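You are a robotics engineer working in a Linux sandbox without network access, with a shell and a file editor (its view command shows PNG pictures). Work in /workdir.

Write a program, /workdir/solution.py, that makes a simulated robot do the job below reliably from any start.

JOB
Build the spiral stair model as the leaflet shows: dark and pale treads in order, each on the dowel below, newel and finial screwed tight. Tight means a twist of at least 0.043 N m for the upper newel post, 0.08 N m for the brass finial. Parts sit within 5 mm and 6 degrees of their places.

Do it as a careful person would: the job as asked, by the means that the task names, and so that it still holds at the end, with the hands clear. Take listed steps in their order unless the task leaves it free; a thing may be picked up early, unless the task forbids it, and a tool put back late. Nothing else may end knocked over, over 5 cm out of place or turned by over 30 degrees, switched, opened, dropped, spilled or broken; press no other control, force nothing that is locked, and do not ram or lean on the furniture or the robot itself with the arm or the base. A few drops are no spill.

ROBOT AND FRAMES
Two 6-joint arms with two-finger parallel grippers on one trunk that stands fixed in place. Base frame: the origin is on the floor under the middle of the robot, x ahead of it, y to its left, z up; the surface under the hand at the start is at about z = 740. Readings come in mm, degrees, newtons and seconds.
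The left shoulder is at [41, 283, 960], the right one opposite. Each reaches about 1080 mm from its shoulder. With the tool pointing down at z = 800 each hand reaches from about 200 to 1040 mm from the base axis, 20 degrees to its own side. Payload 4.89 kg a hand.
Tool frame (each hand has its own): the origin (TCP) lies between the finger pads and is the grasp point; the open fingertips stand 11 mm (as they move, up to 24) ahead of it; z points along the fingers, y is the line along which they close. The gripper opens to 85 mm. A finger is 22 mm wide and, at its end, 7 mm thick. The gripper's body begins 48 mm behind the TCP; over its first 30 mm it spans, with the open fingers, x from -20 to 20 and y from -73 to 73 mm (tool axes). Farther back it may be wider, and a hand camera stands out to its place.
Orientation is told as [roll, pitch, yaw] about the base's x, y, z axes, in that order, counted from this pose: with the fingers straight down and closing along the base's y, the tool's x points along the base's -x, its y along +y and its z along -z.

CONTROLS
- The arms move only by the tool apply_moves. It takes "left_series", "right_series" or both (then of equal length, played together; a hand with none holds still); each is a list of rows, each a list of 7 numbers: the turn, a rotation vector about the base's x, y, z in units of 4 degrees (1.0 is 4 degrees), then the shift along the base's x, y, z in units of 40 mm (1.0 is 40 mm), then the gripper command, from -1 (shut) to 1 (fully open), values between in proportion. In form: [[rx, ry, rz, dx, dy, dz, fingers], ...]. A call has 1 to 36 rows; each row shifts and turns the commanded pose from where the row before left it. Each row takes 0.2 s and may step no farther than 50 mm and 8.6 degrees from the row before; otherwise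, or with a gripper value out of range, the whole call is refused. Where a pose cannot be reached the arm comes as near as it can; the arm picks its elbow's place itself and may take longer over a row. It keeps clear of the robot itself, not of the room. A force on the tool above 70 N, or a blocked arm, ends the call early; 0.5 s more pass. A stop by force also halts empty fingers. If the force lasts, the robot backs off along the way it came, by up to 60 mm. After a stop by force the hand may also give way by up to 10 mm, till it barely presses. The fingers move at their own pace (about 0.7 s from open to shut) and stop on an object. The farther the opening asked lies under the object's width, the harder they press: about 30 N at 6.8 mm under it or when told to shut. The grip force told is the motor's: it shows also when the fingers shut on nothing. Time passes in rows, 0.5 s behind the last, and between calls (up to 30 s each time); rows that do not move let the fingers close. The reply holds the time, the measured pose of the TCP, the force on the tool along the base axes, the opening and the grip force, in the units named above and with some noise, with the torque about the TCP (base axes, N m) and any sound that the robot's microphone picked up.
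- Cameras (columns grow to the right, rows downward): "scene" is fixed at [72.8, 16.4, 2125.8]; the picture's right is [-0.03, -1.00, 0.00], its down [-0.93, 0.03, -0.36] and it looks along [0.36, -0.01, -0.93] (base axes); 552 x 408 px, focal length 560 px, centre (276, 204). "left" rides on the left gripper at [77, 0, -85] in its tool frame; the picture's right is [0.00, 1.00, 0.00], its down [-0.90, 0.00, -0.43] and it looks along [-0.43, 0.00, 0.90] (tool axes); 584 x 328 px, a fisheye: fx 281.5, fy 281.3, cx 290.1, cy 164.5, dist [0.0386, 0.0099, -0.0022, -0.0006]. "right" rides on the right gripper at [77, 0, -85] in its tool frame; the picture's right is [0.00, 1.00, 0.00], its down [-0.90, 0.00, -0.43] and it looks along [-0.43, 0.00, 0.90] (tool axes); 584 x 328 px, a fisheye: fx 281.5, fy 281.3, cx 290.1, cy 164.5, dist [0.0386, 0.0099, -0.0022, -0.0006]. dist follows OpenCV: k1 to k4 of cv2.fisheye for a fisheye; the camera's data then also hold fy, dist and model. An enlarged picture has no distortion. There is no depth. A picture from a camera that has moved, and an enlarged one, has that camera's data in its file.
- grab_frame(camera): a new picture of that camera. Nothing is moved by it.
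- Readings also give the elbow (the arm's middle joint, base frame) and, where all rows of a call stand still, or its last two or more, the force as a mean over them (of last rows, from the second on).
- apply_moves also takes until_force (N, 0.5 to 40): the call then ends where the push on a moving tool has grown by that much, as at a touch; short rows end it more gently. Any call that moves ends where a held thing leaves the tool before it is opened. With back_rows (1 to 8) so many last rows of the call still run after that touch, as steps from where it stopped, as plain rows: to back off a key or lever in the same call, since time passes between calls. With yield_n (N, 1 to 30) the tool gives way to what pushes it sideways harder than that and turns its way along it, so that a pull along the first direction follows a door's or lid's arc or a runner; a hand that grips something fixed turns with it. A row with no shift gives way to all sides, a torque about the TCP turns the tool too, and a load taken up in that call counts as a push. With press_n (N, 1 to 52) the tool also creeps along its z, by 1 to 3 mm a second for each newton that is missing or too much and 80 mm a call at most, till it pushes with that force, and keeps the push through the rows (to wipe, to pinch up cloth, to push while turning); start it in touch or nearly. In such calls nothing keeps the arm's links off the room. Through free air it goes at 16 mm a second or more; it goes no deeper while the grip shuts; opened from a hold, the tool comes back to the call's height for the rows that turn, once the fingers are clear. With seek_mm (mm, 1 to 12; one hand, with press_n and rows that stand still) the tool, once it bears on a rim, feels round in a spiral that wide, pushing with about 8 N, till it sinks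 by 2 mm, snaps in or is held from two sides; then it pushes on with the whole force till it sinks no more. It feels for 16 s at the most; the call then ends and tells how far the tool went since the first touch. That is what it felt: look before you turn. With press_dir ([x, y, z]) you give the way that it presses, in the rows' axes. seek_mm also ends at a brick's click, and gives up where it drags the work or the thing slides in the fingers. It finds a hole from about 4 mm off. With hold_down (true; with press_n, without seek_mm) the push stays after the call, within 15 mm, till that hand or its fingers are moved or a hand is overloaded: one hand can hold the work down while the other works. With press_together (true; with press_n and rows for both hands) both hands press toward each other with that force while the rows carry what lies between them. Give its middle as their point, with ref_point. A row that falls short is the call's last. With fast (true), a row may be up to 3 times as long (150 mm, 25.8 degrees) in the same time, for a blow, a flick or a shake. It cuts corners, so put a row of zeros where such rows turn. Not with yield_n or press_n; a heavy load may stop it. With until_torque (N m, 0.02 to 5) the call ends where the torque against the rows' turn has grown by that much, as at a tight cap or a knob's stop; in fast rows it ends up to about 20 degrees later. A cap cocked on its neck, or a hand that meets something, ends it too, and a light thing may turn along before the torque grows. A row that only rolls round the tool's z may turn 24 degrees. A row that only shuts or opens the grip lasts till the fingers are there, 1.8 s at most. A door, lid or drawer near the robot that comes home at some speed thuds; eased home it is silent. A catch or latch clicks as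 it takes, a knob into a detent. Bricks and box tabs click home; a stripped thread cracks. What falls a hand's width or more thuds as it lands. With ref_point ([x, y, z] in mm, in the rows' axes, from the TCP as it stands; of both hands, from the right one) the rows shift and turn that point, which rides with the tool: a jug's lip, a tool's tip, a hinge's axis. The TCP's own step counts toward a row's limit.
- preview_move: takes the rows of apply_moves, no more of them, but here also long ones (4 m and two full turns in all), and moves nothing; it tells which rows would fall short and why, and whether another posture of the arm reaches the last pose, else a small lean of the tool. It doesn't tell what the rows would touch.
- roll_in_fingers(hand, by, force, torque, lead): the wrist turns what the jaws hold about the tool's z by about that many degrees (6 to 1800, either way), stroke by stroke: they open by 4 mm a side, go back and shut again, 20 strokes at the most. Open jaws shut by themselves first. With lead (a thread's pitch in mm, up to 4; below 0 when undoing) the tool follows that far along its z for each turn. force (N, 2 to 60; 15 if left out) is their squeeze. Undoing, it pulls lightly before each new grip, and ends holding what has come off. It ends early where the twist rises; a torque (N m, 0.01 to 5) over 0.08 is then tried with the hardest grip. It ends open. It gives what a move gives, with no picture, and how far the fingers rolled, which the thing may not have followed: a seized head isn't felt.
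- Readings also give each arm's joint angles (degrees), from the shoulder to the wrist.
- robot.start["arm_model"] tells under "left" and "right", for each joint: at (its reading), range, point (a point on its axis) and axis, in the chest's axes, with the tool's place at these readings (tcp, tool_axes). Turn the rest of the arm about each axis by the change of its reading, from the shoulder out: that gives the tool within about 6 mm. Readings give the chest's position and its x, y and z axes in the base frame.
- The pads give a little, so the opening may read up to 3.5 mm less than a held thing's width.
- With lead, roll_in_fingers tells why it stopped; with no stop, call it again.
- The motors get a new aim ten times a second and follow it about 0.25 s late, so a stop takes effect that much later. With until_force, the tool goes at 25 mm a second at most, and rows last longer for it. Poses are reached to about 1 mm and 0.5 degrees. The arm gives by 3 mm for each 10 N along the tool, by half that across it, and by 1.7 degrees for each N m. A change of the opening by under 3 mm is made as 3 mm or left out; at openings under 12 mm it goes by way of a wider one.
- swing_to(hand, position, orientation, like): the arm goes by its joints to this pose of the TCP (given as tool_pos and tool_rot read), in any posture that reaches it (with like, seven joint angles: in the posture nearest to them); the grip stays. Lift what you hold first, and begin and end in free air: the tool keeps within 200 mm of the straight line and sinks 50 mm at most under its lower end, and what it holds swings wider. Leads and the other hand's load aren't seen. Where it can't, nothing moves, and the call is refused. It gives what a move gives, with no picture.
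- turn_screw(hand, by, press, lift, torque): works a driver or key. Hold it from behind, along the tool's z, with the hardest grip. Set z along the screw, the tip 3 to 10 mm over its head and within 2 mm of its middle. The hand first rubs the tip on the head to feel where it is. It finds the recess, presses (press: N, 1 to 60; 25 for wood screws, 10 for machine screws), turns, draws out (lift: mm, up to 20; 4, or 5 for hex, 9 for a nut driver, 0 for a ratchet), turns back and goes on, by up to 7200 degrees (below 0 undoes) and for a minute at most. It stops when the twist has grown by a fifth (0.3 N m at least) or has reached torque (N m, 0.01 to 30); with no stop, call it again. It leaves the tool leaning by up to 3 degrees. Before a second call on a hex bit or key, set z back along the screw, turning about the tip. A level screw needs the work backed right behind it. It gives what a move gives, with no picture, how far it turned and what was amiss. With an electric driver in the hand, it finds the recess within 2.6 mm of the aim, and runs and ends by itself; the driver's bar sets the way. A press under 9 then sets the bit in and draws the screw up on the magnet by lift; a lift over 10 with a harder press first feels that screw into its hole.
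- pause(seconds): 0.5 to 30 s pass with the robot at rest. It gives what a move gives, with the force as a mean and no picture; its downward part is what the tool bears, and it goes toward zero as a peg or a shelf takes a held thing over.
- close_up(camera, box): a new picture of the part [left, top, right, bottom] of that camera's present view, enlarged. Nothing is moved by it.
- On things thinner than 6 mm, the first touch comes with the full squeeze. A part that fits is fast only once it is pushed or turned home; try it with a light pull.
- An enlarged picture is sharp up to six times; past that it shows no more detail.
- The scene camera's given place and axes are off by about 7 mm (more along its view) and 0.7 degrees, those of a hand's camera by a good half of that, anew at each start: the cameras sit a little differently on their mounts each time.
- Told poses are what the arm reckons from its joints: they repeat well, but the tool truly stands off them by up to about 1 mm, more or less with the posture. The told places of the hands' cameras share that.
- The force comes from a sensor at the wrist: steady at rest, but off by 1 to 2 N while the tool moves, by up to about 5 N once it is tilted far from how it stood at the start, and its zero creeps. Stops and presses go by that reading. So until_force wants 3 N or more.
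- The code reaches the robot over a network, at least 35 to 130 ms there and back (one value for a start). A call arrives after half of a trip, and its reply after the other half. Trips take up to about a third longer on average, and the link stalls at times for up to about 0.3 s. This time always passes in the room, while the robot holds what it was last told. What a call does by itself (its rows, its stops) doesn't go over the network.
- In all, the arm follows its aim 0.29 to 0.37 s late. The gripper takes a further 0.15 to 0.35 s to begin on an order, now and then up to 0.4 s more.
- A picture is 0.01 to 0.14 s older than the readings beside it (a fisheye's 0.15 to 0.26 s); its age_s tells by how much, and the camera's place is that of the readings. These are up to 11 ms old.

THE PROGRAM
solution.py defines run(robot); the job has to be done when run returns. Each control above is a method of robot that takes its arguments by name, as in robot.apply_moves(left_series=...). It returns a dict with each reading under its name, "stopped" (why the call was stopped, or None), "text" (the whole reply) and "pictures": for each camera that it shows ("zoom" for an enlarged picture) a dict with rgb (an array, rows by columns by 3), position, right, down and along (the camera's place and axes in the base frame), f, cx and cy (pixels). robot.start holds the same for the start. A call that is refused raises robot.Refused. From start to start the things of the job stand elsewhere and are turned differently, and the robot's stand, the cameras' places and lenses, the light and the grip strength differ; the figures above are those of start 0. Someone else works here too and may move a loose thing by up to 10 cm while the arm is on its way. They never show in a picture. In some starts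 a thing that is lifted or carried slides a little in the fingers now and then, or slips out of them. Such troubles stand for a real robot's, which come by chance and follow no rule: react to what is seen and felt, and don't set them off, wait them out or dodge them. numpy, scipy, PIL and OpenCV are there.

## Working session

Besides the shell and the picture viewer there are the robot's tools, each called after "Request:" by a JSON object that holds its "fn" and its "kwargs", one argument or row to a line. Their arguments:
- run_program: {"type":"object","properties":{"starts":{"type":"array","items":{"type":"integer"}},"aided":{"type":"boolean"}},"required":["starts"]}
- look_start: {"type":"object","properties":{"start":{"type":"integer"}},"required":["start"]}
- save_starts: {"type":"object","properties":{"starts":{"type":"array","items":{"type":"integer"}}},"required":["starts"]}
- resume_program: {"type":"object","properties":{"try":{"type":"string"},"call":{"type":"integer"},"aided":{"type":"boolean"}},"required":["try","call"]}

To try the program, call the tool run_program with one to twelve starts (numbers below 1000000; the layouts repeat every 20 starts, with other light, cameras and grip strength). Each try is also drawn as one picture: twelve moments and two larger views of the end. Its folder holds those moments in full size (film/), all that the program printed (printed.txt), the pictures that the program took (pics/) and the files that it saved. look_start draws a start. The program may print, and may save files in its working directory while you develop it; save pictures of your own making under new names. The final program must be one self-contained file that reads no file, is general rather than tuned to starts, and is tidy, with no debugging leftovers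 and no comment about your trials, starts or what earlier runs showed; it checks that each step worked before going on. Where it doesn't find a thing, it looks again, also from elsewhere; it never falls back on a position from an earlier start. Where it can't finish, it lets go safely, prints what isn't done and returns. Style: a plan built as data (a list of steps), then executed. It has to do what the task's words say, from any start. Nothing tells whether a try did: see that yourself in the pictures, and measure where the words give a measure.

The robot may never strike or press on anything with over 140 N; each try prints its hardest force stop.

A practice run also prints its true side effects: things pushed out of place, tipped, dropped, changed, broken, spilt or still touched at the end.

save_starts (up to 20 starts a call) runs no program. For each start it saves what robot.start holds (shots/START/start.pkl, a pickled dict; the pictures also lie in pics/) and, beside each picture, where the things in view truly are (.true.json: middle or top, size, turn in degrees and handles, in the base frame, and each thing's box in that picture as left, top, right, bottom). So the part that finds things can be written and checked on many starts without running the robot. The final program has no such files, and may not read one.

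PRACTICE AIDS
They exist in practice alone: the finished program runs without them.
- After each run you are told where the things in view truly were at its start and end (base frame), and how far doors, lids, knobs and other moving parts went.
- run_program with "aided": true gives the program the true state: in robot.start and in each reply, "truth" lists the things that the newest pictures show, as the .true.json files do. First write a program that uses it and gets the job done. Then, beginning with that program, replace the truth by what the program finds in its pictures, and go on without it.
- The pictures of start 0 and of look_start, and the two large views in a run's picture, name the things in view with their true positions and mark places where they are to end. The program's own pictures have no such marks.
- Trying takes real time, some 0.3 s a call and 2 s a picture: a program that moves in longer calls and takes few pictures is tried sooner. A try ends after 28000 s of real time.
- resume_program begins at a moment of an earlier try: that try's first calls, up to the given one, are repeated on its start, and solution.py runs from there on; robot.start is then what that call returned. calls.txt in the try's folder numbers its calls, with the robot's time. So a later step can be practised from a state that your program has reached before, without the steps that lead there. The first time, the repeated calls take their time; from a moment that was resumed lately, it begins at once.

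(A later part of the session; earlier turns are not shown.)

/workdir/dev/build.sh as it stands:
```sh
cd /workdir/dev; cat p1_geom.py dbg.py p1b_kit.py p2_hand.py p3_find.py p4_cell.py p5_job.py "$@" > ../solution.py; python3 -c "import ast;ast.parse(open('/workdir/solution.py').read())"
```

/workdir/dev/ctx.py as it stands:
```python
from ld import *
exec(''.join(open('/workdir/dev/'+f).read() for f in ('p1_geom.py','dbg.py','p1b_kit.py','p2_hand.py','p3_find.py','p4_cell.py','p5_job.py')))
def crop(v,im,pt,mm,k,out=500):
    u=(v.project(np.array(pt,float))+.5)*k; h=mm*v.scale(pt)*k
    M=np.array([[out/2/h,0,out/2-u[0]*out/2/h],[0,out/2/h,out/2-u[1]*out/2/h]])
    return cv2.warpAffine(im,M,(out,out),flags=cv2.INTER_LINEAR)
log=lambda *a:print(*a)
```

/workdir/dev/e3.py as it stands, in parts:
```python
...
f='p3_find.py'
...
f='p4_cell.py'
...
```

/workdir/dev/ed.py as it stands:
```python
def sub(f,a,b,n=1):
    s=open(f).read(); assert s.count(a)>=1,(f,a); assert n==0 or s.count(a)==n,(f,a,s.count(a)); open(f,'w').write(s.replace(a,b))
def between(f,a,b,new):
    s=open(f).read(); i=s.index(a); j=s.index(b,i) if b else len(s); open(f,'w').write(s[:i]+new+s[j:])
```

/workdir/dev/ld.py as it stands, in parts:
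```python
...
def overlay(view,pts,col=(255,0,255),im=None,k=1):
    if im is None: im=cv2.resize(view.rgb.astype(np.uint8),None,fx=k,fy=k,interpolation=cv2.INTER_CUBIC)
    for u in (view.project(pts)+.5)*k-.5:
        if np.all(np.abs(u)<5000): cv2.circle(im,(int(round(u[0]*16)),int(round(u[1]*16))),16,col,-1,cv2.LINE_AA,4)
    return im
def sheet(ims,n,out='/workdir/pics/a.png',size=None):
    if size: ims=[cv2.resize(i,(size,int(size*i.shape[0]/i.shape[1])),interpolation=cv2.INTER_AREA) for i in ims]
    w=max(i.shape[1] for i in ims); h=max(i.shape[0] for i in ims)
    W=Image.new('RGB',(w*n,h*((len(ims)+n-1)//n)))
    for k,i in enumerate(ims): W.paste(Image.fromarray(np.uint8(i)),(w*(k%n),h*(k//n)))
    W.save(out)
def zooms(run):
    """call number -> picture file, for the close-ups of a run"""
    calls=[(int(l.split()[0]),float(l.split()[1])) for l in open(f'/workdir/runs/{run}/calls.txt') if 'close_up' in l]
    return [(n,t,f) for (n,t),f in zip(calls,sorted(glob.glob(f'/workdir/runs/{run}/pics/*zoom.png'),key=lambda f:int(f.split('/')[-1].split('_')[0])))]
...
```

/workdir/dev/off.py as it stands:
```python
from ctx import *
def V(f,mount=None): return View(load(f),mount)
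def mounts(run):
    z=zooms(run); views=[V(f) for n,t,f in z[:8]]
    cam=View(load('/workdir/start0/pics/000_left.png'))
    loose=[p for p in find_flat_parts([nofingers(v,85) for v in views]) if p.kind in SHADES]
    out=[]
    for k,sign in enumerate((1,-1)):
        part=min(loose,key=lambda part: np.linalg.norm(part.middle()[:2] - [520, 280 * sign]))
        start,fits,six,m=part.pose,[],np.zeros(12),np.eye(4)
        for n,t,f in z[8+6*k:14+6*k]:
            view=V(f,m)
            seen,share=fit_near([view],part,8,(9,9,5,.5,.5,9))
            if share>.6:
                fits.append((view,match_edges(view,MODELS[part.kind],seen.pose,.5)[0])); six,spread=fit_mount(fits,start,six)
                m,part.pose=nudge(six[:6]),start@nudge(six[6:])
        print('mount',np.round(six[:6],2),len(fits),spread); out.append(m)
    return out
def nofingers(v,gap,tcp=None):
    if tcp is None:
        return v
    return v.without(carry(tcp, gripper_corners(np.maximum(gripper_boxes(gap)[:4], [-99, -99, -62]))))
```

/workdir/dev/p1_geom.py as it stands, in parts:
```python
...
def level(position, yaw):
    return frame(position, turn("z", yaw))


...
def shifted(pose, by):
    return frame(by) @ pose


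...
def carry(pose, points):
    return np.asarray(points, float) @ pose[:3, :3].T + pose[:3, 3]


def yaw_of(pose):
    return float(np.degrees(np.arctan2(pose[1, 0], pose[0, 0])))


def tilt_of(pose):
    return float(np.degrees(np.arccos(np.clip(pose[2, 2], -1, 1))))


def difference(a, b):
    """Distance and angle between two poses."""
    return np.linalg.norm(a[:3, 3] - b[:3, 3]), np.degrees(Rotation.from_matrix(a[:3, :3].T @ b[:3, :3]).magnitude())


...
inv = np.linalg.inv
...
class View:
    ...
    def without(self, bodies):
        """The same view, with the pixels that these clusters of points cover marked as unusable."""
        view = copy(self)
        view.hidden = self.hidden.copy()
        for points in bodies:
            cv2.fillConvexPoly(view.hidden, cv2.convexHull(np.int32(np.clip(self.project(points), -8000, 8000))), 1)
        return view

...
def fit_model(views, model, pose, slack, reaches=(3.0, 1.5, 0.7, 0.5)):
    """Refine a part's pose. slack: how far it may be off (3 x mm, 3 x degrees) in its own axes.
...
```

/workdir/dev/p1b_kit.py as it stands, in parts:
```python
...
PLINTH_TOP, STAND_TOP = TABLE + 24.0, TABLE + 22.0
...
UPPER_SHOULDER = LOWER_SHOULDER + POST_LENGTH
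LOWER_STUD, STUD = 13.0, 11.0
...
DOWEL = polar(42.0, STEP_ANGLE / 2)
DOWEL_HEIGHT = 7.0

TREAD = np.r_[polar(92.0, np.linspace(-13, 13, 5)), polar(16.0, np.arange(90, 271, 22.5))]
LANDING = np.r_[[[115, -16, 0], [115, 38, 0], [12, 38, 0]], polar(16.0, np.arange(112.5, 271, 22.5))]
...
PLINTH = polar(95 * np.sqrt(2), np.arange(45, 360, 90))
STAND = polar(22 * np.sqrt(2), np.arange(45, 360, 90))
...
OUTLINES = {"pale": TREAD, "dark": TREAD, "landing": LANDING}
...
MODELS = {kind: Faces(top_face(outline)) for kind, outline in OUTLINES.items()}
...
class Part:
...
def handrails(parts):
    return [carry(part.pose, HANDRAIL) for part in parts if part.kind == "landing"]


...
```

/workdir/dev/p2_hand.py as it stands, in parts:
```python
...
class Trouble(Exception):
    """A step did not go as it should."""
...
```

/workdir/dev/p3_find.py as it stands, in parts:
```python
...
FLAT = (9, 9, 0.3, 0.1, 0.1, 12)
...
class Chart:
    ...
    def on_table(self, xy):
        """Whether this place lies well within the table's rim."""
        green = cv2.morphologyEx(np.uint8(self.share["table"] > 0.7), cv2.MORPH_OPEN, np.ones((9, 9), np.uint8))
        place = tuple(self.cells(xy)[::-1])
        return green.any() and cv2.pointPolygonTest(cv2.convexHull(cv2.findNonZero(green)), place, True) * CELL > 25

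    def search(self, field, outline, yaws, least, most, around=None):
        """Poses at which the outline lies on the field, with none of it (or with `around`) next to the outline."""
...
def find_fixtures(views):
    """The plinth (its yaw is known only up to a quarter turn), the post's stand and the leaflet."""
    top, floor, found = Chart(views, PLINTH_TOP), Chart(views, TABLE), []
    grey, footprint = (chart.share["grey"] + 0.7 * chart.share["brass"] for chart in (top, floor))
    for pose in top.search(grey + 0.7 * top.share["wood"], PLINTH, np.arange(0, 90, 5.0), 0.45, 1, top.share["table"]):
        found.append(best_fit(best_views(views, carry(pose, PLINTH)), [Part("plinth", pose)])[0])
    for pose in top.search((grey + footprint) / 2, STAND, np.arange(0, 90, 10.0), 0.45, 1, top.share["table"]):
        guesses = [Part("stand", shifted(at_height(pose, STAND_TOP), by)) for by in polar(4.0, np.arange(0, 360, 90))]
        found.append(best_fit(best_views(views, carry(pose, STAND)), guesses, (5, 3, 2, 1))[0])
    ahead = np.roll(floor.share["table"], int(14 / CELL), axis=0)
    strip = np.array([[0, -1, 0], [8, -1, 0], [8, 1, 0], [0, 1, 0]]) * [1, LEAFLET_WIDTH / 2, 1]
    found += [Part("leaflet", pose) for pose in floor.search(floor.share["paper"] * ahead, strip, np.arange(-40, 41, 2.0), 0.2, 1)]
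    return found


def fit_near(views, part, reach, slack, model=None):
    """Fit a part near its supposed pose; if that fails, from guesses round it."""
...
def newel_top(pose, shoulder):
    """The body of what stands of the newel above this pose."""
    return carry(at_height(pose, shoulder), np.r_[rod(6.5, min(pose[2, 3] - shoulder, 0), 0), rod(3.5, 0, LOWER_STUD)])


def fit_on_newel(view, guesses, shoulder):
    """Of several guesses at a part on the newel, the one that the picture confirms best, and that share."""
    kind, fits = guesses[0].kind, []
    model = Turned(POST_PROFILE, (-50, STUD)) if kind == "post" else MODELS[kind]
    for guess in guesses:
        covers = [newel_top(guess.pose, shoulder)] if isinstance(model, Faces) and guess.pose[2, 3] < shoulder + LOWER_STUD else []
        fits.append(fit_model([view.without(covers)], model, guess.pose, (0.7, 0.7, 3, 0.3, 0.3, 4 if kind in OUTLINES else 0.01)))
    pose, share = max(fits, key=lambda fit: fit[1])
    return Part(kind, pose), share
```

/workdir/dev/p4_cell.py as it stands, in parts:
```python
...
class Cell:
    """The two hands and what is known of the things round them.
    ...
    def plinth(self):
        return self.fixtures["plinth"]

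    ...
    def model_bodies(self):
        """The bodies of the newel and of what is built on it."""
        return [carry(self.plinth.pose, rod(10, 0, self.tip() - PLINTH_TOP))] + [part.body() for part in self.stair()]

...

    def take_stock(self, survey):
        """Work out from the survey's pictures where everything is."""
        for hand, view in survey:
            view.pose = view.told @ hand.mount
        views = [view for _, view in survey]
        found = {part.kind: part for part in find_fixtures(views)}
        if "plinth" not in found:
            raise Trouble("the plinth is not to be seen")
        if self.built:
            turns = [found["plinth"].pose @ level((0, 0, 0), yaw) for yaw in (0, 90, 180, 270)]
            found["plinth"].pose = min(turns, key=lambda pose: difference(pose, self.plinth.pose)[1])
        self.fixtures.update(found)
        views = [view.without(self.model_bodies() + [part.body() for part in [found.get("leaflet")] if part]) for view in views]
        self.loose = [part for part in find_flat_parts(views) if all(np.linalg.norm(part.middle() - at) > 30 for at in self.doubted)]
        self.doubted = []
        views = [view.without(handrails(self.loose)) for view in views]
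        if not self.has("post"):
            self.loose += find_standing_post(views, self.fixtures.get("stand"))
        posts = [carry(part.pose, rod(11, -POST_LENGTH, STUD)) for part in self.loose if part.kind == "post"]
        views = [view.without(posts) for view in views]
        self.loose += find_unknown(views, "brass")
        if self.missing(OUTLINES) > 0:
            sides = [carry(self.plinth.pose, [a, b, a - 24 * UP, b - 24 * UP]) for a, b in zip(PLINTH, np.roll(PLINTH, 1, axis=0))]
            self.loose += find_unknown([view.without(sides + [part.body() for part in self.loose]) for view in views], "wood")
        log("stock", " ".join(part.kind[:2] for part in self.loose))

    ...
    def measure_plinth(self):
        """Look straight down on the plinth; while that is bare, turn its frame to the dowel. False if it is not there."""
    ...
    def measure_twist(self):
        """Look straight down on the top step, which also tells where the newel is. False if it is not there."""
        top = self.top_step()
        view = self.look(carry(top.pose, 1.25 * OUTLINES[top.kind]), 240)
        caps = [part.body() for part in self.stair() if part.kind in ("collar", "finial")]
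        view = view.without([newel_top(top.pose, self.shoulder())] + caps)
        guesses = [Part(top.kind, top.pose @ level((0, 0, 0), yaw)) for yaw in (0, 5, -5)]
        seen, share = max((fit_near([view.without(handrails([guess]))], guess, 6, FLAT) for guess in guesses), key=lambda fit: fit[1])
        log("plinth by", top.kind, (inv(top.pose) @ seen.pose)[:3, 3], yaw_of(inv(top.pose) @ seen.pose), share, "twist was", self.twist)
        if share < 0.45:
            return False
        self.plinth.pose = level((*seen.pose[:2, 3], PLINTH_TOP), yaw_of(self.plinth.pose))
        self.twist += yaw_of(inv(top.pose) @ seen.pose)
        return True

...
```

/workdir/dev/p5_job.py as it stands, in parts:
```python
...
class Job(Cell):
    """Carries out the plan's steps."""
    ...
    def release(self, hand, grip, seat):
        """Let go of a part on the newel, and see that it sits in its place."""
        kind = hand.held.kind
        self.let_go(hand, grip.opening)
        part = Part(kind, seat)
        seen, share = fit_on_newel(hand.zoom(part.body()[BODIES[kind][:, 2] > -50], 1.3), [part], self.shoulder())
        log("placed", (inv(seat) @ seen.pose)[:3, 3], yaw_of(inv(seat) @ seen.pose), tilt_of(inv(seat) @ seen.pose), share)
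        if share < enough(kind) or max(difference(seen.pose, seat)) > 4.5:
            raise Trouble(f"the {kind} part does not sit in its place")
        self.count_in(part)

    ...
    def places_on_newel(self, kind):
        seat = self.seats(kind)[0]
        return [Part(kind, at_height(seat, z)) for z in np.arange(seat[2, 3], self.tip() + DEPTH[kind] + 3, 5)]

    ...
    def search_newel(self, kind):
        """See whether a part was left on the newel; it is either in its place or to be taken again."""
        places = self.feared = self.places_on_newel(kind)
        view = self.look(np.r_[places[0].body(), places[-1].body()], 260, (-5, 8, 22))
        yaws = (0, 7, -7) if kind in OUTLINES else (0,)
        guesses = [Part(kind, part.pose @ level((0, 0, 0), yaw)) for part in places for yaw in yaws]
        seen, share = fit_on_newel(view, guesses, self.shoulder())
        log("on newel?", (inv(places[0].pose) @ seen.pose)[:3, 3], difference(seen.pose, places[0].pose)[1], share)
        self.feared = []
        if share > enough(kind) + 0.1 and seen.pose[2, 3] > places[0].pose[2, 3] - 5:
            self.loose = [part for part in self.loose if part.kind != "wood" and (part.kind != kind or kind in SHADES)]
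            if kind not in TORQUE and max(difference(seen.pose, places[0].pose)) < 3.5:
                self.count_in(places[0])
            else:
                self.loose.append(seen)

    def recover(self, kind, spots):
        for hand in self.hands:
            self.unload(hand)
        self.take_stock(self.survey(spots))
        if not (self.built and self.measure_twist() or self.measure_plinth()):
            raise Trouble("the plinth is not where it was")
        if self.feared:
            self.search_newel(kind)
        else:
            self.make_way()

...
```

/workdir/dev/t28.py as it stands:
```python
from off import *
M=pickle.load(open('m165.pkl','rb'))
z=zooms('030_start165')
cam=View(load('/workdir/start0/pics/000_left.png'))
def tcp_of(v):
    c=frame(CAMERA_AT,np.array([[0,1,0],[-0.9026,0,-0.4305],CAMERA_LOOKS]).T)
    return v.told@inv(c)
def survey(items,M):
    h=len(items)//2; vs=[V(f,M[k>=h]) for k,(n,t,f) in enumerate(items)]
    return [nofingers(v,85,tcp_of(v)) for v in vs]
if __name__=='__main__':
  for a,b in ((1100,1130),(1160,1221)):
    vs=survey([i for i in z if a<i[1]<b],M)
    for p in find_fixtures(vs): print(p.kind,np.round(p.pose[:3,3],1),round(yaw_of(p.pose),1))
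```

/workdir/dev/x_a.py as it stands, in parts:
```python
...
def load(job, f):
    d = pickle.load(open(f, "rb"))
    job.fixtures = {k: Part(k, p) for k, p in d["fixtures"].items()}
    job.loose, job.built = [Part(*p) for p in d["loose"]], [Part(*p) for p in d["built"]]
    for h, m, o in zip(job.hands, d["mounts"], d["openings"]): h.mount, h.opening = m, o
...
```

```bash
cd /workdir/dev; python3 - <<'E'
from ed import *
sub('p3_find.py','''    for pose in top.search(grey + 0.7 * top.share["wood"], PLINTH, np.arange(0, 90, 5.0), 0.45, 1, top.share["table"]):
''','''
    def best_place(field, outline, step):
        poses = top.search(field, outline, np.arange(0, 90, step), 0.45, 3, top.share["table"])
        return [pose for pose in poses if top.on_table(pose[:2, 3])][:1]

    for pose in best_place(grey + 0.7 * top.share["wood"], PLINTH, 5.0):
''')
sub('p3_find.py','''top.search((grey + footprint) / 2, STAND, np.arange(0, 90, 10.0), 0.45, 1, top.share["table"]):''','''best_place((grey + footprint) / 2, STAND, 10.0):''')
sub('p3_find.py','''    for guess in guesses:
        covers = [newel_top(guess.pose, shoulder)] if isinstance(model, Faces) and guess.pose[2, 3] < shoulder + LOWER_STUD else []
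        fits.append(fit_model([view.without(covers)], model, guess.pose, (0.7, 0.7, 3, 0.3, 0.3, 4 if kind in OUTLINES else 0.01)))
    pose, share = max(fits, key=lambda fit: fit[1])
    return Part(kind, pose), share
''','''    slack = (0.7, 0.7, 3, 0.4, DROOP[kind], 4) if kind in OUTLINES else (0.7, 0.7, 3, 0.3, 0.3, 0.01)
    for guess in guesses:
        covers = [newel_top(guess.pose, shoulder)] if isinstance(model, Faces) and guess.pose[2, 3] < shoulder + LOWER_STUD else []
        fits.append(fit_model([view.without(covers + handrails([guess]))], model, guess.pose, slack))
    pose, share = max(fits, key=lambda fit: fit[1])
    return Part(kind, pose), share


def off_seat(part, seat):
    """How far a part is from its seat, in mm or degrees, apart from its droop."""
    pose = inv(seat) @ part.pose
    return max(np.linalg.norm(pose[:3, 3]), abs(yaw_of(pose)), tilt_of(pose) - DROOP.get(part.kind, 0))
''')
sub('p1b_kit.py','''DOWEL_HEIGHT = 7.0
''','''DOWEL_HEIGHT = 7.0
DROOP = {"pale": 1.0, "dark": 1.0, "landing": 2.0}
''')
sub('p5_job.py','max(difference(seen.pose, seat)) > 4.5','off_seat(seen, seat) > 4.5')
sub('p5_job.py','max(difference(seen.pose, places[0].pose)) < 3.5','off_seat(seen, places[0].pose) < 3.5')
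sub('p5_job.py','''        if not (self.built and self.measure_twist() or self.measure_plinth()):
''','''        if self.built:
            self.measure_twist()
        elif not self.measure_plinth():
''')
sub('p4_cell.py','''        if "plinth" not in found:
            raise Trouble("the plinth is not to be seen")
        if self.built:
            turns = [found["plinth"].pose @ level((0, 0, 0), yaw) for yaw in (0, 90, 180, 270)]
            found["plinth"].pose = min(turns, key=lambda pose: difference(pose, self.plinth.pose)[1])
''','''        if self.built:
            found["plinth"] = self.plinth_under_stair(views, found.get("plinth"))
        if not found.get("plinth"):
            raise Trouble("the plinth is not to be seen")
''')
sub('p4_cell.py','''    def take_stock(self, survey):
''','''    def plinth_under_stair(self, views, candidate):
        """The plinth, if its edges show where it was or where this candidate is; else None."""
        guesses = [self.plinth.pose]
        if candidate:
            turns = [candidate.pose @ level((0, 0, 0), yaw) for yaw in (0, 90, 180, 270)]
            guesses.append(min(turns, key=lambda pose: difference(pose, self.plinth.pose)[1]))
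        for guess in guesses:
            covers = [carry(guess @ inv(self.plinth.pose), body) for body in self.model_bodies()]
            seen, share = fit_near([view.without(covers) for view in views], Part("plinth", guess), 5, FLAT)
            log("plinth under stair", (inv(self.plinth.pose) @ seen.pose)[:3, 3], yaw_of(inv(self.plinth.pose) @ seen.pose), share)
            if share > 0.5:
                return Part("plinth", level((*seen.pose[:2, 3], PLINTH_TOP), yaw_of(seen.pose)))
        return None

    def take_stock(self, survey):
''')
sub('p4_cell.py','''        seen, share = max((fit_near([view.without(handrails([guess]))], guess, 6, FLAT) for guess in guesses), key=lambda fit: fit[1])
''','''        slack = (9, 9, 0.5, 0.1, DROOP[top.kind], 12)
        seen, share = max((fit_near([view.without(handrails([guess]))], guess, 6, slack) for guess in guesses), key=lambda fit: fit[1])
''')
E
cat > t29.py <<'E'
from t28 import *
import re,time
def stub(plinth,built):
    c=Cell.__new__(Cell); c.fixtures={'plinth':Part('plinth',plinth)}; c.built=[Part(*p) for p in built]; c.twist=0; c.loose=[]; c.feared=[]; c.doubted=[]
    return c
def test(c,vs):
    t=time.time(); f={p.kind:p for p in find_fixtures(vs)}
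    print('   search',f.get('plinth') and np.round(f['plinth'].pose[:2,3]-c.plinth.pose[:2,3],1),'stand' in f,end=' ')
    c.plinth_under_stair(vs,f.get('plinth'))
    for d in ((12,0,0),(0,30,0),(60,60,0)):
        c2=stub(shifted(c.plinth.pose,d),[(p.kind,p.pose) for p in c.built]); L=[]
        import ctx; ctx.__dict__['log']=lambda *a:L.append(round(a[-1],2))
        r=c2.plinth_under_stair(vs,f.get('plinth')); print('      moved',d,L,r and np.round(r.pose[:2,3]-c.plinth.pose[:2,3],1),end='')
        ctx.__dict__['log']=plog
    print(' %.0fs'%(time.time()-t))
import ctx
def plog(*a): print(*[np.round(x,2) if not isinstance(x,str) else x for x in a])
ctx.__dict__['log']=plog
if sys.argv[1]=='0':
  S=pickle.load(open('/workdir/runs/026_start150/state13.pkl','rb'))
  for a,b in ((1100,1130),(1160,1221)):
    test(stub(level((658,-42.7,764),-179.5),S['built']),survey([i for i in z if a<i[1]<b],M))
for d in sorted(glob.glob('/workdir/runs/026*' if sys.argv[1]=='0' else '/workdir/runs/023*')):
    run=d.split('/')[-1]; n=0; first=True
    for l in open(d+'/log.txt'):
        m=re.match(r'== state (\d+)',l)
        if m: n=int(m[1]); first=True
        if l.startswith('!! TROUBLE') and n>=5 and first:
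            first=False; T=float(l.split()[-1]); S=pickle.load(open(d+'/state%d.pkl'%n,'rb'))
            items=[i for i in zooms(run) if i[1]>T+1][:8]
            print(run,n,l[11:50])
            test(stub(S['fixtures']['plinth'],S['built']),survey(items,S['mounts']))
E
export OMP_NUM_THREADS=1; (timeout 550 python3 t29.py 0 > /tmp/a.txt 2>&1 & timeout 550 python3 t29.py 1 > /tmp/b.txt 2>&1; wait); cat /tmp/a.txt /tmp/b.txt
```

```text
   search [-1.3 -0.7] True plinth under stair [ 1.42  1.03 -0.26] 0.23 0.72
      moved (12, 0, 0) [0.5] [18.1 -0.8]      moved (0, 30, 0) [0.34, 0.72] [-1.4 -1.1]      moved (60, 60, 0) [0.19, 0.72] [-1.4 -1.1] 12s
   search None True plinth under stair [ 1.39  0.88 -0.41] 0.23 0.7
      moved (12, 0, 0) [0.5] [ 3.7 -0.7]      moved (0, 30, 0) [0.36] None      moved (60, 60, 0) [0.18] None 17s
026_start150 7 the pale part slipped out t 886.70

   search [1.  1.1] True plinth under stair [-0.42  0.59  1.61] 0.18 0.83
      moved (12, 0, 0) [0.82] [ 0.4 -0.7]      moved (0, 30, 0) [0.38, 0.8] [ 0.4 -0.8]      moved (60, 60, 0) [0.15, 0.8] [ 0.4 -0.8] 7s
026_start150 15 the finial part slipped out t 1375.20

   search [1.  0.5] True plinth under stair [-0.43  1.21  1.45] 0.21 0.78
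      moved (12, 0, 0) [0.78] [ 0.4 -1.2]      moved (0, 30, 0) [0.34, 0.79] [ 0.4 -1.2]      moved (60, 60, 0) [0.13, 0.79] [ 0.4 -1.2] 7s
026_start152 10 the pale part is not where it was t 890
   search [ 0.9 -2.1] True plinth under stair [-1.12  1.01 -1.  ] 0.12 0.89
      moved (12, 0, 0) [0.88] [ 1.1 -1.1]      moved (0, 30, 0) [0.43, 0.88] [ 1.1 -1. ]      moved (60, 60, 0) [0.23, 0.88] [ 1.1 -1. ] 7s
026_start153 12 the pale part is not where it was t 105
   search [0.4 0.5] True plinth under stair [ 0.31  0.27 -0.17] -0.11 0.83
      moved (12, 0, 0) [0.88] [0.3 0.3]      moved (0, 30, 0) [0.39, 0.83] [0.3 0.3]      moved (60, 60, 0) [0.13, 0.83] [0.3 0.3] 7s
026_start153 15 no finial part is to be had t 1272.70

   search [-0.3  1. ] True plinth under stair [-0.43  0.53  0.36] 0.02 0.87
      moved (12, 0, 0) [0.93] [-0.4  0.5]      moved (0, 30, 0) [0.4, 0.87] [-0.5  0.5]      moved (60, 60, 0) [0.16, 0.87] [-0.5  0.5] 7s
026_start154 9 the dark part is not where it was t 854
   search [0.4 1.3] True plinth under stair [-0.25 -0.72  0.13] -0.06 0.82
      moved (12, 0, 0) [0.82] [0.3 0.6]      moved (0, 30, 0) [0.3, 0.8] [0.3 0.8]      moved (60, 60, 0) [0.12, 0.8] [0.3 0.8] 7s
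026_start154 10 the pale part slipped out t 1180.70

   search [-0.1  1.4] True plinth under stair [ 0.13 -1.34  0.65] -0.09 0.79
      moved (12, 0, 0) [0.78] [-0.   1.3]      moved (0, 30, 0) [0.26, 0.78] [-0.   1.4]      moved (60, 60, 0) [0.14, 0.78] [-0.   1.4] 7s
026_start154 12 the pale part slipped out t 1378.00

   search [-0.5  1.5] True plinth under stair [ 0.43 -0.79  0.63] 0.02 0.82
      moved (12, 0, 0) [0.81] [-0.4  0.8]      moved (0, 30, 0) [0.29, 0.8] [-0.3  0.9]      moved (60, 60, 0) [0.15, 0.8] [-0.3  0.9] 8s
026_start158 15 the finial part slipped out t 1283.00

   search [-0.6 -1.1] True plinth under stair [ 0.91  0.02 -0.51] 0.03 0.86
      moved (12, 0, 0) [0.58] [3.4 0.2]      moved (0, 30, 0) [0.48, 0.86] [-0.9 -0.1]      moved (60, 60, 0) [0.18, 0.86] [-0.9 -0.1] 9s
026_start161 10 the pale part slipped out t 846.40

   search [0.6 1.1] True plinth under stair [-0.45 -1.23 -0.58] 0.01 0.84
      moved (12, 0, 0) [0.82] [0.6 1.2]      moved (0, 30, 0) [0.41, 0.83] [0.6 1.2]      moved (60, 60, 0) [0.14, 0.83] [0.6 1.2] 8s
026_start161 12 the pale part slipped out t 1050.00

   search [0.7 1.1] True plinth under stair [-0.75 -1.22 -0.51] 0.0 0.82
      moved (12, 0, 0) [0.79] [0.9 1.1]      moved (0, 30, 0) [0.29, 0.81] [0.9 1.1]      moved (60, 60, 0) [0.13, 0.81] [0.9 1.1] 8s
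023_start138 10 the pale part slipped out t 934.50

   search [ 2.1 -2. ] True plinth under stair [-0.69  0.38 -0.73] -0.04 0.78
      moved (12, 0, 0) [0.78] [ 1.2 -0.4]      moved (0, 30, 0) [0.43, 0.84] [ 0.8 -0.7]      moved (60, 60, 0) [0.22, 0.84] [ 0.8 -0.7] 8s
023_start138 13 the landing part could not be lifted t 
   search [ 1.6 -1.8] True plinth under stair [-0.74  0.55 -0.96] 0.11 0.86
      moved (12, 0, 0) [0.84] [ 0.9 -0.5]      moved (0, 30, 0) [0.42, 0.87] [ 0.7 -0.7]      moved (60, 60, 0) [0.21, 0.87] [ 0.7 -0.7] 8s
023_start138 14 no collar part is to be had t 1742.70

   search [ 0.6 -2.9] True plinth under stair [-0.42  0.89 -0.75] 0.48 0.8
      moved (12, 0, 0) [0.81] [ 0.4 -0.9]      moved (0, 30, 0) [0.47, 0.81] [ 0.4 -0.9]      moved (60, 60, 0) [0.23, 0.81] [ 0.4 -0.9] 8s
023_start138 15 the finial part slipped out t 2047.00

   search [ 0.9 -0.7] True plinth under stair [-0.02  0.12 -0.37] 0.5 0.84
      moved (12, 0, 0) [0.55] [ 3.9 -0.1]      moved (0, 30, 0) [0.45, 0.86] [-0.3 -0.1]      moved (60, 60, 0) [0.2, 0.86] [-0.3 -0.1] 8s
023_start140 7 the pale part has shifted in the finger
   search [-0.9 -0.5] True plinth under stair [ 0.63 -0.22 -0.17] -0.16 0.21
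plinth under stair [ 0.63 -0.22 -0.16] -0.16 0.22
      moved (12, 0, 0) [0.2, 0.22] None      moved (0, 30, 0) [0.12, 0.22] None      moved (60, 60, 0) [0.07, 0.22] None 16s
023_start140 11 the pale part slipped out t 1319.20

   search [-0.8 -0.1] True plinth under stair [ 0.84 -0.06  0.06] -4.26 0.8
      moved (12, 0, 0) [0.8] [-0.6  0. ]      moved (0, 30, 0) [0.33, 0.8] [-1. -0.]      moved (60, 60, 0) [0.14, 0.8] [-1. -0.] 8s
023_start140 15 the finial part slipped out t 1628.30

   search [-0.4  0. ] True plinth under stair [ 0.18 -0.45 -0.16] -3.94 0.77
      moved (12, 0, 0) [0.73] [-0.2  0.5]      moved (0, 30, 0) [0.23, 0.77] [-0.2  0.4]      moved (60, 60, 0) [0.13, 0.77] [-0.2  0.4] 9s
023_start144 7 the pale part does not go down to its s
   search [ 0.8 -1.4] True plinth under stair [-0.63  0.76  0.57] 0.02 0.88
      moved (12, 0, 0) [0.87] [ 0.7 -0.7]      moved (0, 30, 0) [0.5] [-0.5 21.4]      moved (60, 60, 0) [0.14, 0.86] [ 0.6 -1. ] 8s
023_start144 15 the finial part slipped out t 1916.00

   search [ 1.2 -1.2] True plinth under stair [-0.35  1.02  0.62] -3.4 0.87
      moved (12, 0, 0) [0.83] [ 0.9 -0.9]      moved (0, 30, 0) [0.41, 0.89] [ 0.8 -0.9]      moved (60, 60, 0) [0.14, 0.89] [ 0.8 -0.9] 7s
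023_start145 7 the pale part slipped out t 774.30

   search [-0.4  0.2] True plinth under stair [ 0.37 -0.22 -0.16] -0.08 0.82
      moved (12, 0, 0) [0.82] [-0.3  0.2]      moved (0, 30, 0) [0.46, 0.82] [-0.4  0.2]      moved (60, 60, 0) [0.1, 0.82] [-0.4  0.2] 8s
023_start146 9 the dark part slipped out t 880.40

   search [-0.1 -1.3] True plinth under stair [ 0.72  0.12 -1.06] -0.37 0.81
      moved (12, 0, 0) [0.8] [-0.7 -0.1]      moved (0, 30, 0) [0.37, 0.81] [-0.7 -0.1]      moved (60, 60, 0) [0.15, 0.81] [-0.7 -0.1] 8s
023_start146 10 the pale part is not where it was t 106
   search [-0.5 -0.6] True plinth under stair [ 1.06  0.39 -0.4 ] -0.55 0.79
      moved (12, 0, 0) [0.77] [-0.9 -0.4]      moved (0, 30, 0) [0.36, 0.79] [-1.1 -0.3]      moved (60, 60, 0) [0.17, 0.79] [-1.1 -0.3] 8s
023_start146 14 the collar part slipped out t 1410.70

   search [ 0.  -0.1] True plinth under stair [ 0.84 -0.05 -0.3 ] -0.62 0.76
      moved (12, 0, 0) [0.74] [-0.7  0.1]      moved (0, 30, 0) [0.38, 0.76] [-0.8  0.1]      moved (60, 60, 0) [0.2, 0.76] [-0.8  0.1] 9s
023_start148 5 the pale part has shifted in the finger
   search [6.7 7.9] True plinth under stair [ 0.53 -8.03  0.13] -0.1 0.29
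plinth under stair [ 0.53 -8.03  0.13] -0.1 0.32
      moved (12, 0, 0) [0.3, 0.32] None      moved (0, 30, 0) [0.11, 0.32] None      moved (60, 60, 0) [0.04, 0.32] None 16s
023_start148 9 the dark part is not where it was t 942
   search [1.8 0.3] True plinth under stair [ 0.5  -0.81 -0.09] -0.68 0.82
      moved (12, 0, 0) [0.82] [0.8 0.5]      moved (0, 30, 0) [0.41, 0.82] [0.8 0.5]      moved (60, 60, 0) [0.06, 0.82] [0.8 0.5] 8s
```

```bash
cd /workdir/dev; cat > t30.py <<'E'
from t28 import *
import re
ims=[]
for run,n,pat in (('023_start140',7,'shifted'),('023_start148',5,'shifted')):
    T=[float(l.split()[-1]) for l in open(f'/workdir/runs/{run}/log.txt') if l.startswith('!!') and pat in l][0]
    S=pickle.load(open(f'/workdir/runs/{run}/state{n}.pkl','rb'))
    items=[i for i in zooms(run) if i[1]>T+1][:8]; print(T,[i[1] for i in items])
    for v in survey(items,S['mounts']):
        ims.append(overlay(v,carry(S['fixtures']['plinth'],MODELS['plinth'].points)))
sheet(ims,4,size=300)
E
python3 t30.py
```

```text
946.0 [949.2, 973.8, 976.8, 979.7, 982.4, 990.9, 993.9, 996.8]
463.2 [466.5, 489.3, 492.4, 495.5, 498.4, 506.8, 509.9, 513.0]
```

View /workdir/pics/a.png

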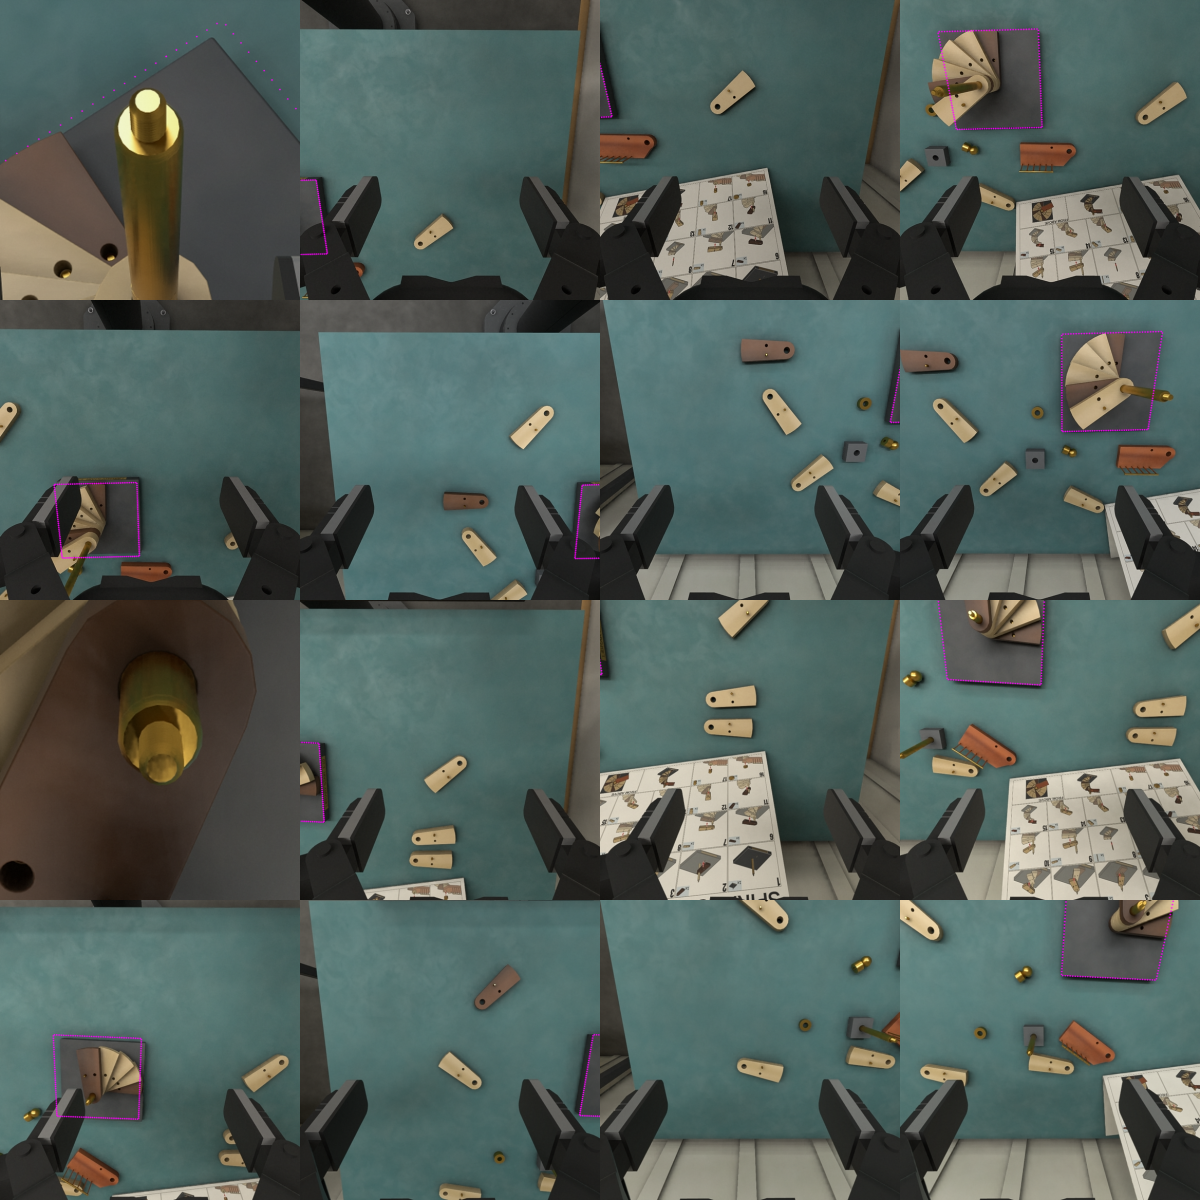

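```bash
cd /workdir/dev; python3 - <<'E'
from ed import *
between('p4_cell.py','    def plinth_under_stair(','    def take_stock(','''    def plinth_under_stair(self, views, candidate):
        """The plinth, if its edges show where it was or where this candidate is; else None."""
        guesses, fits = [self.plinth.pose], []
        if candidate:
            turns = [candidate.pose @ level((0, 0, 0), yaw) for yaw in (0, 90, 180, 270)]
            guesses.append(min(turns, key=lambda pose: difference(pose, self.plinth.pose)[1]))
        for guess in guesses:
            covers = [carry(guess @ inv(self.plinth.pose), body) for body in self.model_bodies()]
            fits.append(fit_near([view.without(covers) for view in views], Part("plinth", guess), 5, FLAT))
        seen, share = max(fits, key=lambda fit: fit[1])
        log("plinth under stair", (inv(self.plinth.pose) @ seen.pose)[:3, 3], yaw_of(inv(self.plinth.pose) @ seen.pose), share)
        return Part("plinth", level((*seen.pose[:2, 3], PLINTH_TOP), yaw_of(seen.pose))) if share > 0.5 else None

''')
sub('p3_find.py','''    def best_place(field, outline, step):
        poses = top.search(field, outline, np.arange(0, 90, step), 0.45, 3, top.share["table"])''','''    def best_place(field, outline, step, least):
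        poses = top.search(field, outline, np.arange(0, 90, step), least, 3, top.share["table"])''')
sub('p3_find.py','PLINTH, 5.0):','PLINTH, 5.0, 0.3):')
sub('p3_find.py','STAND, 10.0):','STAND, 10.0, 0.45):')
E
cat > t31.py <<'E'
from t28 import *
import ctx,re
def plog(*a): print(*[np.round(x,2) if not isinstance(x,str) else x for x in a])
ctx.__dict__['log']=plog
def stub(plinth,built):
    c=Cell.__new__(Cell); c.fixtures={'plinth':Part('plinth',plinth)}; c.built=[Part(*p) for p in built]; c.twist=0; c.loose=[]; c.feared=[]; c.doubted=[]
    return c
S=pickle.load(open('/workdir/runs/026_start150/state13.pkl','rb'))
class H: pass
for a,b in ((1100,1130),(1160,1221)):
    c=stub(level((658,-42.7,764),-179.5),S['built']); items=[i for i in z if a<i[1]<b]
    hs=[]
    for m in M: h=H(); h.mount=m; hs.append(h)
    vs=survey(items,M)
    print([(p.kind,np.round(p.pose[:2,3])) for p in find_fixtures(vs)])
    c.take_stock([(hs[k>=len(vs)//2],v) for k,v in enumerate(vs)])
    print([(p.kind,np.round(p.pose[:2,3])) for p in c.loose])
for m in M:
    c=stub(level((656.6,-43.7,764),-179.3),S['built'])
    c.look=lambda *a,**k: V('/workdir/runs/030_start165/pics/542_zoom.png',m)
    print(c.measure_twist(),c.twist)
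v=V('/workdir/runs/030_start165/pics/516_zoom.png',M[0])
for xy in [(657,-44),(657.5,-43.5),(658,-43),(656.5,-44.5),(658.2,-42.5),(657.7,-42.5)]:
    s=level((*xy,972),108.5); seen,share=fit_on_newel(v,[Part('landing',s)],UPPER_SHOULDER); print(np.round(seen.pose[:3,3],2),round(off_seat(seen,s),2),round(share,2))
E
python3 t31.py; cat t_stock.py | head -40
```

```text
[('plinth', array([657., -43.])), ('stand', array([ 820., -199.])), ('leaflet', array([918., 205.]))]
plinth under stair [ 1.42  1.04 -0.24] 0.22 0.72
flat landing [765.32   3.17] 0.41
stock br br wo wo wo
[('brass', array([ 571., -429.])), ('brass', array([ 721., -227.])), ('wood', array([610., -24.])), ('wood', array([633.,  19.])), ('wood', array([779., -29.]))]
[('stand', array([ 819., -198.])), ('leaflet', array([920., 197.]))]
plinth under stair [ 1.39  0.88 -0.41] 0.23 0.7
stock br br wo wo
[('brass', array([ 572., -429.])), ('brass', array([ 722., -225.])), ('wood', array([706., -26.])), ('wood', array([772., -51.]))]
plinth by pale [ 1.   -1.48 -0.47] -0.36 0.48 twist was 0
True -0.35585237742977915
plinth by pale [-2.6  -4.37 -0.62] 0.02 0.47 twist was 0
True 0.017438108620993306
[658.11 -42.52 972.35] 1.88 0.8
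[658.1  -42.51 972.34] 1.21 0.81
[658.1  -42.5  972.35] 0.62 0.82
[658.12 -42.56 972.35] 2.55 0.8
[657.88 -41.81 972.48] 0.9 0.83
[657.88 -41.81 972.47] 0.85 0.82
from t_plan import *
import ctx
G=ctx.__dict__; G['log']=lambda *a:print('  ',*[np.round(x,2) if isinstance(x,(np.ndarray,float,np.floating)) else x for x in a])
def surveys(run):
    """lists of (time, file) of survey pictures"""
    out=[];last=-1e9
    lines={int(l.split()[0]):l for l in open(f'/workdir/runs/{run}/calls.txt') if l.split() and l.split()[0].isdigit()}
    z=zooms(run); cur=[]
    for n,t,f in z:
        c=json.load(open(f.replace('.png','.json')))
        wide=c['f']<450 and abs(c['position'][2]-1205)<25
        if wide and len(cur)<18: cur.append((t,f))
        else:
            if len(cur)>=8: out.append(cur)
            cur=[]
    return out
def views_of(job,sv):
    n=8 if len(sv)<18 else 18; out=[]
    for k,(t,f) in enumerate(sv[:n]):
        h=job.hands[k>=n//2]; v=View(load(f),h.mount); v=h.without_fingers(v,v.told@inv(h.camera),85)
        out.append((h,v))
    return out
if __name__=='__main__':
  for s in map(int,sys.argv[1:]):
    run=f'020_start{s}'; S=surveys(run); print(run,[(round(x[0][0]),len(x)) for x in S])
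    states={int(l.split()[2]):float(l.split()[4]) for l in open(f'../runs/{run}/log.txt') if l.startswith('== state')}
    for sv in S[:1]+S[1:][-1:]:
        k=max([k for k,t in states.items() if t<sv[0][0]],default=0)
        job=state(s,f'{run}/state{max(k,1)}.pkl')
        if k==0: job.built=[]
        t0=time.time(); print(' t',sv[0][0],'built',k); job.take_stock(views_of(job,sv)); print('   stand',job.fixtures['stand'].pose[:2,3],'missing',job.missing(OUTLINES),round(time.time()-t0,1),[(p.kind,p.pose[:2,3].round().tolist()) for p in job.loose if p.kind in('wood','brass')])
```

```bash
cd /workdir/dev; cp x_run.py x_c.py; cat >> x_c.py <<'E'

_release = Job.release
_forced = set()
def release(self, hand, grip, seat):
    n = len(self.built)
    _release(self, hand, grip, seat)
    if n in (0, 3, 6, 7, 12, 13, 14, 15) and n not in _forced:
        _forced.add(n)
        part = self.built.pop()
        self.feared = self.places_on_newel(part.kind)
        raise Trouble("forced doubt %d" % n)
Job.release = release
E
head -3 x_c.py; sh build.sh x_c.py
```

```text
import pickle, os
RESUME, BASE, UPTO = None, 0, 18
def save(job, n):
```

Request:
{"fn": "run_program", "kwargs": {
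  "starts": [165,167,168]
}}

```text
start 165: the program ran to its end; ended at 1966 s after 786 calls; force stops 0; side effects: none; picture: runs/031_start165/film.png
truly, at the start (base frame, mm): stair model plinth middle [657.0, -44.0, 810.0], turned -89.0 degrees; dark stair tread middle [631.0, 318.0, 751.0], turned 86.0 degrees; pale stair tread middle [443.0, 44.0, 751.0], turned -52.0 degrees; pale stair tread middle [897.0, -273.0, 751.0], turned -32.0 degrees; pale stair tread middle [753.0, 140.0, 751.0], turned 81.0 degrees; dark stair tread middle [751.0, -319.0, 751.0], turned 140.0 degrees; pale stair tread middle [712.0, 300.0, 751.0], turned 66.0 degrees; pale stair tread middle [766.0, -454.0, 751.0], turned 2.0 degrees; pale stair tread middle [657.0, 138.0, 751.0], turned 121.0 degrees; dark stair tread middle [531.0, -207.0, 751.0], turned -17.0 degrees; pale stair tread middle [591.0, -331.0, 751.0], turned -9.0 degrees; pale stair tread middle [447.0, 284.0, 751.0], turned -138.0 degrees; pale stair tread middle [832.0, -93.0, 751.0], turned -179.0 degrees; stair landing middle [825.0, 178.0, 769.0], turned 91.0 degrees; brass collar middle [725.0, -228.0, 746.0], turned 166.0 degrees; upper newel post middle [820.0, -200.0, 807.0], turned -90.0 degrees
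truly, at the end (base frame, mm): stair model plinth middle [657.0, -44.0, 810.0], turned -89.0 degrees; dark stair tread middle [694.0, -36.0, 902.0], turned 12.0 degrees; pale stair tread middle [676.0, -77.0, 855.0], turned -59.0 degrees; pale stair tread middle [694.0, -52.0, 886.0], turned -11.0 degrees; pale stair tread middle [646.0, -81.0, 823.0], turned -106.0 degrees; dark stair tread middle [662.0, -82.0, 839.0], turned -82.0 degrees; pale stair tread middle [688.0, -22.0, 918.0], turned 36.0 degrees; pale stair tread middle [661.0, -6.0, 950.0], turned 84.0 degrees; pale stair tread middle [623.0, -61.0, 791.0], turned -154.0 degrees; dark stair tread middle [619.0, -45.0, 775.0], turned -179.0 degrees; pale stair tread middle [688.0, -66.0, 871.0], turned -35.0 degrees; pale stair tread middle [676.0, -11.0, 934.0], turned 60.0 degrees; pale stair tread middle [632.0, -74.0, 807.0], turned -130.0 degrees; stair landing middle [631.0, 0.0, 983.0], turned 108.0 degrees; brass collar middle [657.0, -44.0, 978.0], turned -17.0 degrees; upper newel post middle [657.0, -44.0, 934.0], turned -85.0 degrees
forced doubt 0; looking again
forced doubt 3; looking again
forced doubt 6; looking again
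forced doubt 7; looking again
forced doubt 12; looking again
forced doubt 13; looking again
forced doubt 14; looking again
forced doubt 15; looking again

start 167: the program ran to its end; ended at 2081 s after 873 calls; force stops 0; side effects: none; picture: runs/031_start167/film.png
truly, at the start (base frame, mm): stair model plinth middle [750.0, -108.0, 810.0], turned 6.0 degrees; dark stair tread middle [692.0, 258.0, 751.0], turned 74.0 degrees; pale stair tread middle [558.0, 47.0, 751.0], turned 174.0 degrees; pale stair tread middle [493.0, -398.0, 751.0], turned -80.0 degrees; pale stair tread middle [784.0, 89.0, 751.0], turned 92.0 degrees; dark stair tread middle [574.0, -347.0, 751.0], turned -85.0 degrees; pale stair tread middle [820.0, 297.0, 751.0], turned -32.0 degrees; pale stair tread middle [1011.0, -449.0, 751.0], turned 149.0 degrees; pale stair tread middle [684.0, 72.0, 751.0], turned -68.0 degrees; dark stair tread middle [580.0, -168.0, 751.0], turned -51.0 degrees; pale stair tread middle [818.0, -386.0, 751.0], turned -97.0 degrees; pale stair tread middle [490.0, 171.0, 751.0], turned -102.0 degrees; pale stair tread middle [726.0, -319.0, 751.0], turned 96.0 degrees; stair landing middle [866.0, 98.0, 769.0], turned 94.0 degrees; brass collar middle [604.0, -557.0, 746.0], turned -171.0 degrees; upper newel post middle [870.0, -250.0, 807.0], turned -90.0 degrees
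truly, at the end (base frame, mm): stair model plinth middle [731.0, -157.0, 810.0], turned 7.0 degrees; dark stair tread middle [718.0, -121.0, 902.0], turned 110.0 degrees; pale stair tread middle [748.0, -123.0, 871.0], turned 63.0 degrees; pale stair tread middle [733.0, -119.0, 886.0], turned 86.0 degrees; pale stair tread middle [760.0, -133.0, 855.0], turned 39.0 degrees; dark stair tread middle [768.0, -147.0, 839.0], turned 15.0 degrees; pale stair tread middle [693.0, -158.0, 950.0], turned -178.0 degrees; pale stair tread middle [704.0, -129.0, 918.0], turned 134.0 degrees; pale stair tread middle [762.0, -178.0, 807.0], turned -34.0 degrees; dark stair tread middle [736.0, -194.0, 775.0], turned -83.0 degrees; pale stair tread middle [768.0, -163.0, 823.0], turned -9.0 degrees; pale stair tread middle [696.0, -142.0, 934.0], turned 157.0 degrees; pale stair tread middle [751.0, -189.0, 791.0], turned -58.0 degrees; stair landing middle [690.0, -188.0, 983.0], turned -154.0 degrees; brass collar middle [731.0, -157.0, 978.0], turned 100.0 degrees; upper newel post middle [731.0, -157.0, 934.0], turned -86.0 degrees
the plinth is not where it was; looking again
forced doubt 0; looking again
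forced doubt 3; looking again
forced doubt 6; looking again
forced doubt 7; looking again
forced doubt 12; looking again
forced doubt 13; looking again
forced doubt 14; looking again
forced doubt 15; looking again

start 168: the program ran to its end; ended at 2300 s after 940 calls; force stops 0; side effects: none; picture: runs/031_start168/film.png
truly, at the start (base frame, mm): stair model plinth middle [552.0, 9.0, 810.0], turned 177.0 degrees; dark stair tread middle [342.0, 290.0, 751.0], turned 93.0 degrees; pale stair tread middle [706.0, 203.0, 751.0], turned 29.0 degrees; pale stair tread middle [851.0, -80.0, 751.0], turned -91.0 degrees; pale stair tread middle [760.0, 350.0, 751.0], turned 88.0 degrees; dark stair tread middle [356.0, -297.0, 751.0], turned 133.0 degrees; pale stair tread middle [695.0, 358.0, 751.0], turned 96.0 degrees; pale stair tread middle [703.0, -258.0, 751.0], turned 99.0 degrees; pale stair tread middle [536.0, 217.0, 751.0], turned 59.0 degrees; dark stair tread middle [478.0, -198.0, 751.0], turned -96.0 degrees; pale stair tread middle [540.0, -367.0, 751.0], turned -129.0 degrees; pale stair tread middle [531.0, 391.0, 751.0], turned -51.0 degrees; pale stair tread middle [871.0, -370.0, 751.0], turned 76.0 degrees; stair landing middle [753.0, -16.0, 769.0], turned -111.0 degrees; brass collar middle [766.0, -271.0, 746.0], turned -144.0 degrees; upper newel post middle [770.0, -150.0, 807.0], turned -90.0 degrees
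truly, at the end (base frame, mm): stair model plinth middle [485.0, 64.0, 810.0], turned 178.0 degrees; dark stair tread middle [447.0, 60.0, 839.0], turned -174.0 degrees; pale stair tread middle [471.0, 99.0, 791.0], turned 113.0 degrees; pale stair tread middle [463.0, 33.0, 871.0], turned -127.0 degrees; pale stair tread middle [477.0, 27.0, 886.0], turned -103.0 degrees; dark stair tread middle [492.0, 26.0, 902.0], turned -79.0 degrees; pale stair tread middle [449.0, 76.0, 823.0], turned 161.0 degrees; pale stair tread middle [452.0, 45.0, 855.0], turned -150.0 degrees; pale stair tread middle [523.0, 59.0, 950.0], turned -7.0 degrees; dark stair tread middle [486.0, 102.0, 775.0], turned 88.0 degrees; pale stair tread middle [507.0, 32.0, 918.0], turned -55.0 degrees; pale stair tread middle [457.0, 90.0, 807.0], turned 137.0 degrees; pale stair tread middle [518.0, 44.0, 934.0], turned -32.0 degrees; stair landing middle [531.0, 89.0, 983.0], turned 17.0 degrees; brass collar middle [485.0, 64.0, 978.0], turned 145.0 degrees; upper newel post middle [485.0, 64.0, 934.0], turned -86.0 degrees
the plinth is not where it was; looking again
forced doubt 0; looking again
forced doubt 3; looking again
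forced doubt 6; looking again
forced doubt 7; looking again
the dark part is not where it was; looking again
forced doubt 12; looking again
forced doubt 13; looking again
forced doubt 14; looking again
forced doubt 15; looking again
```

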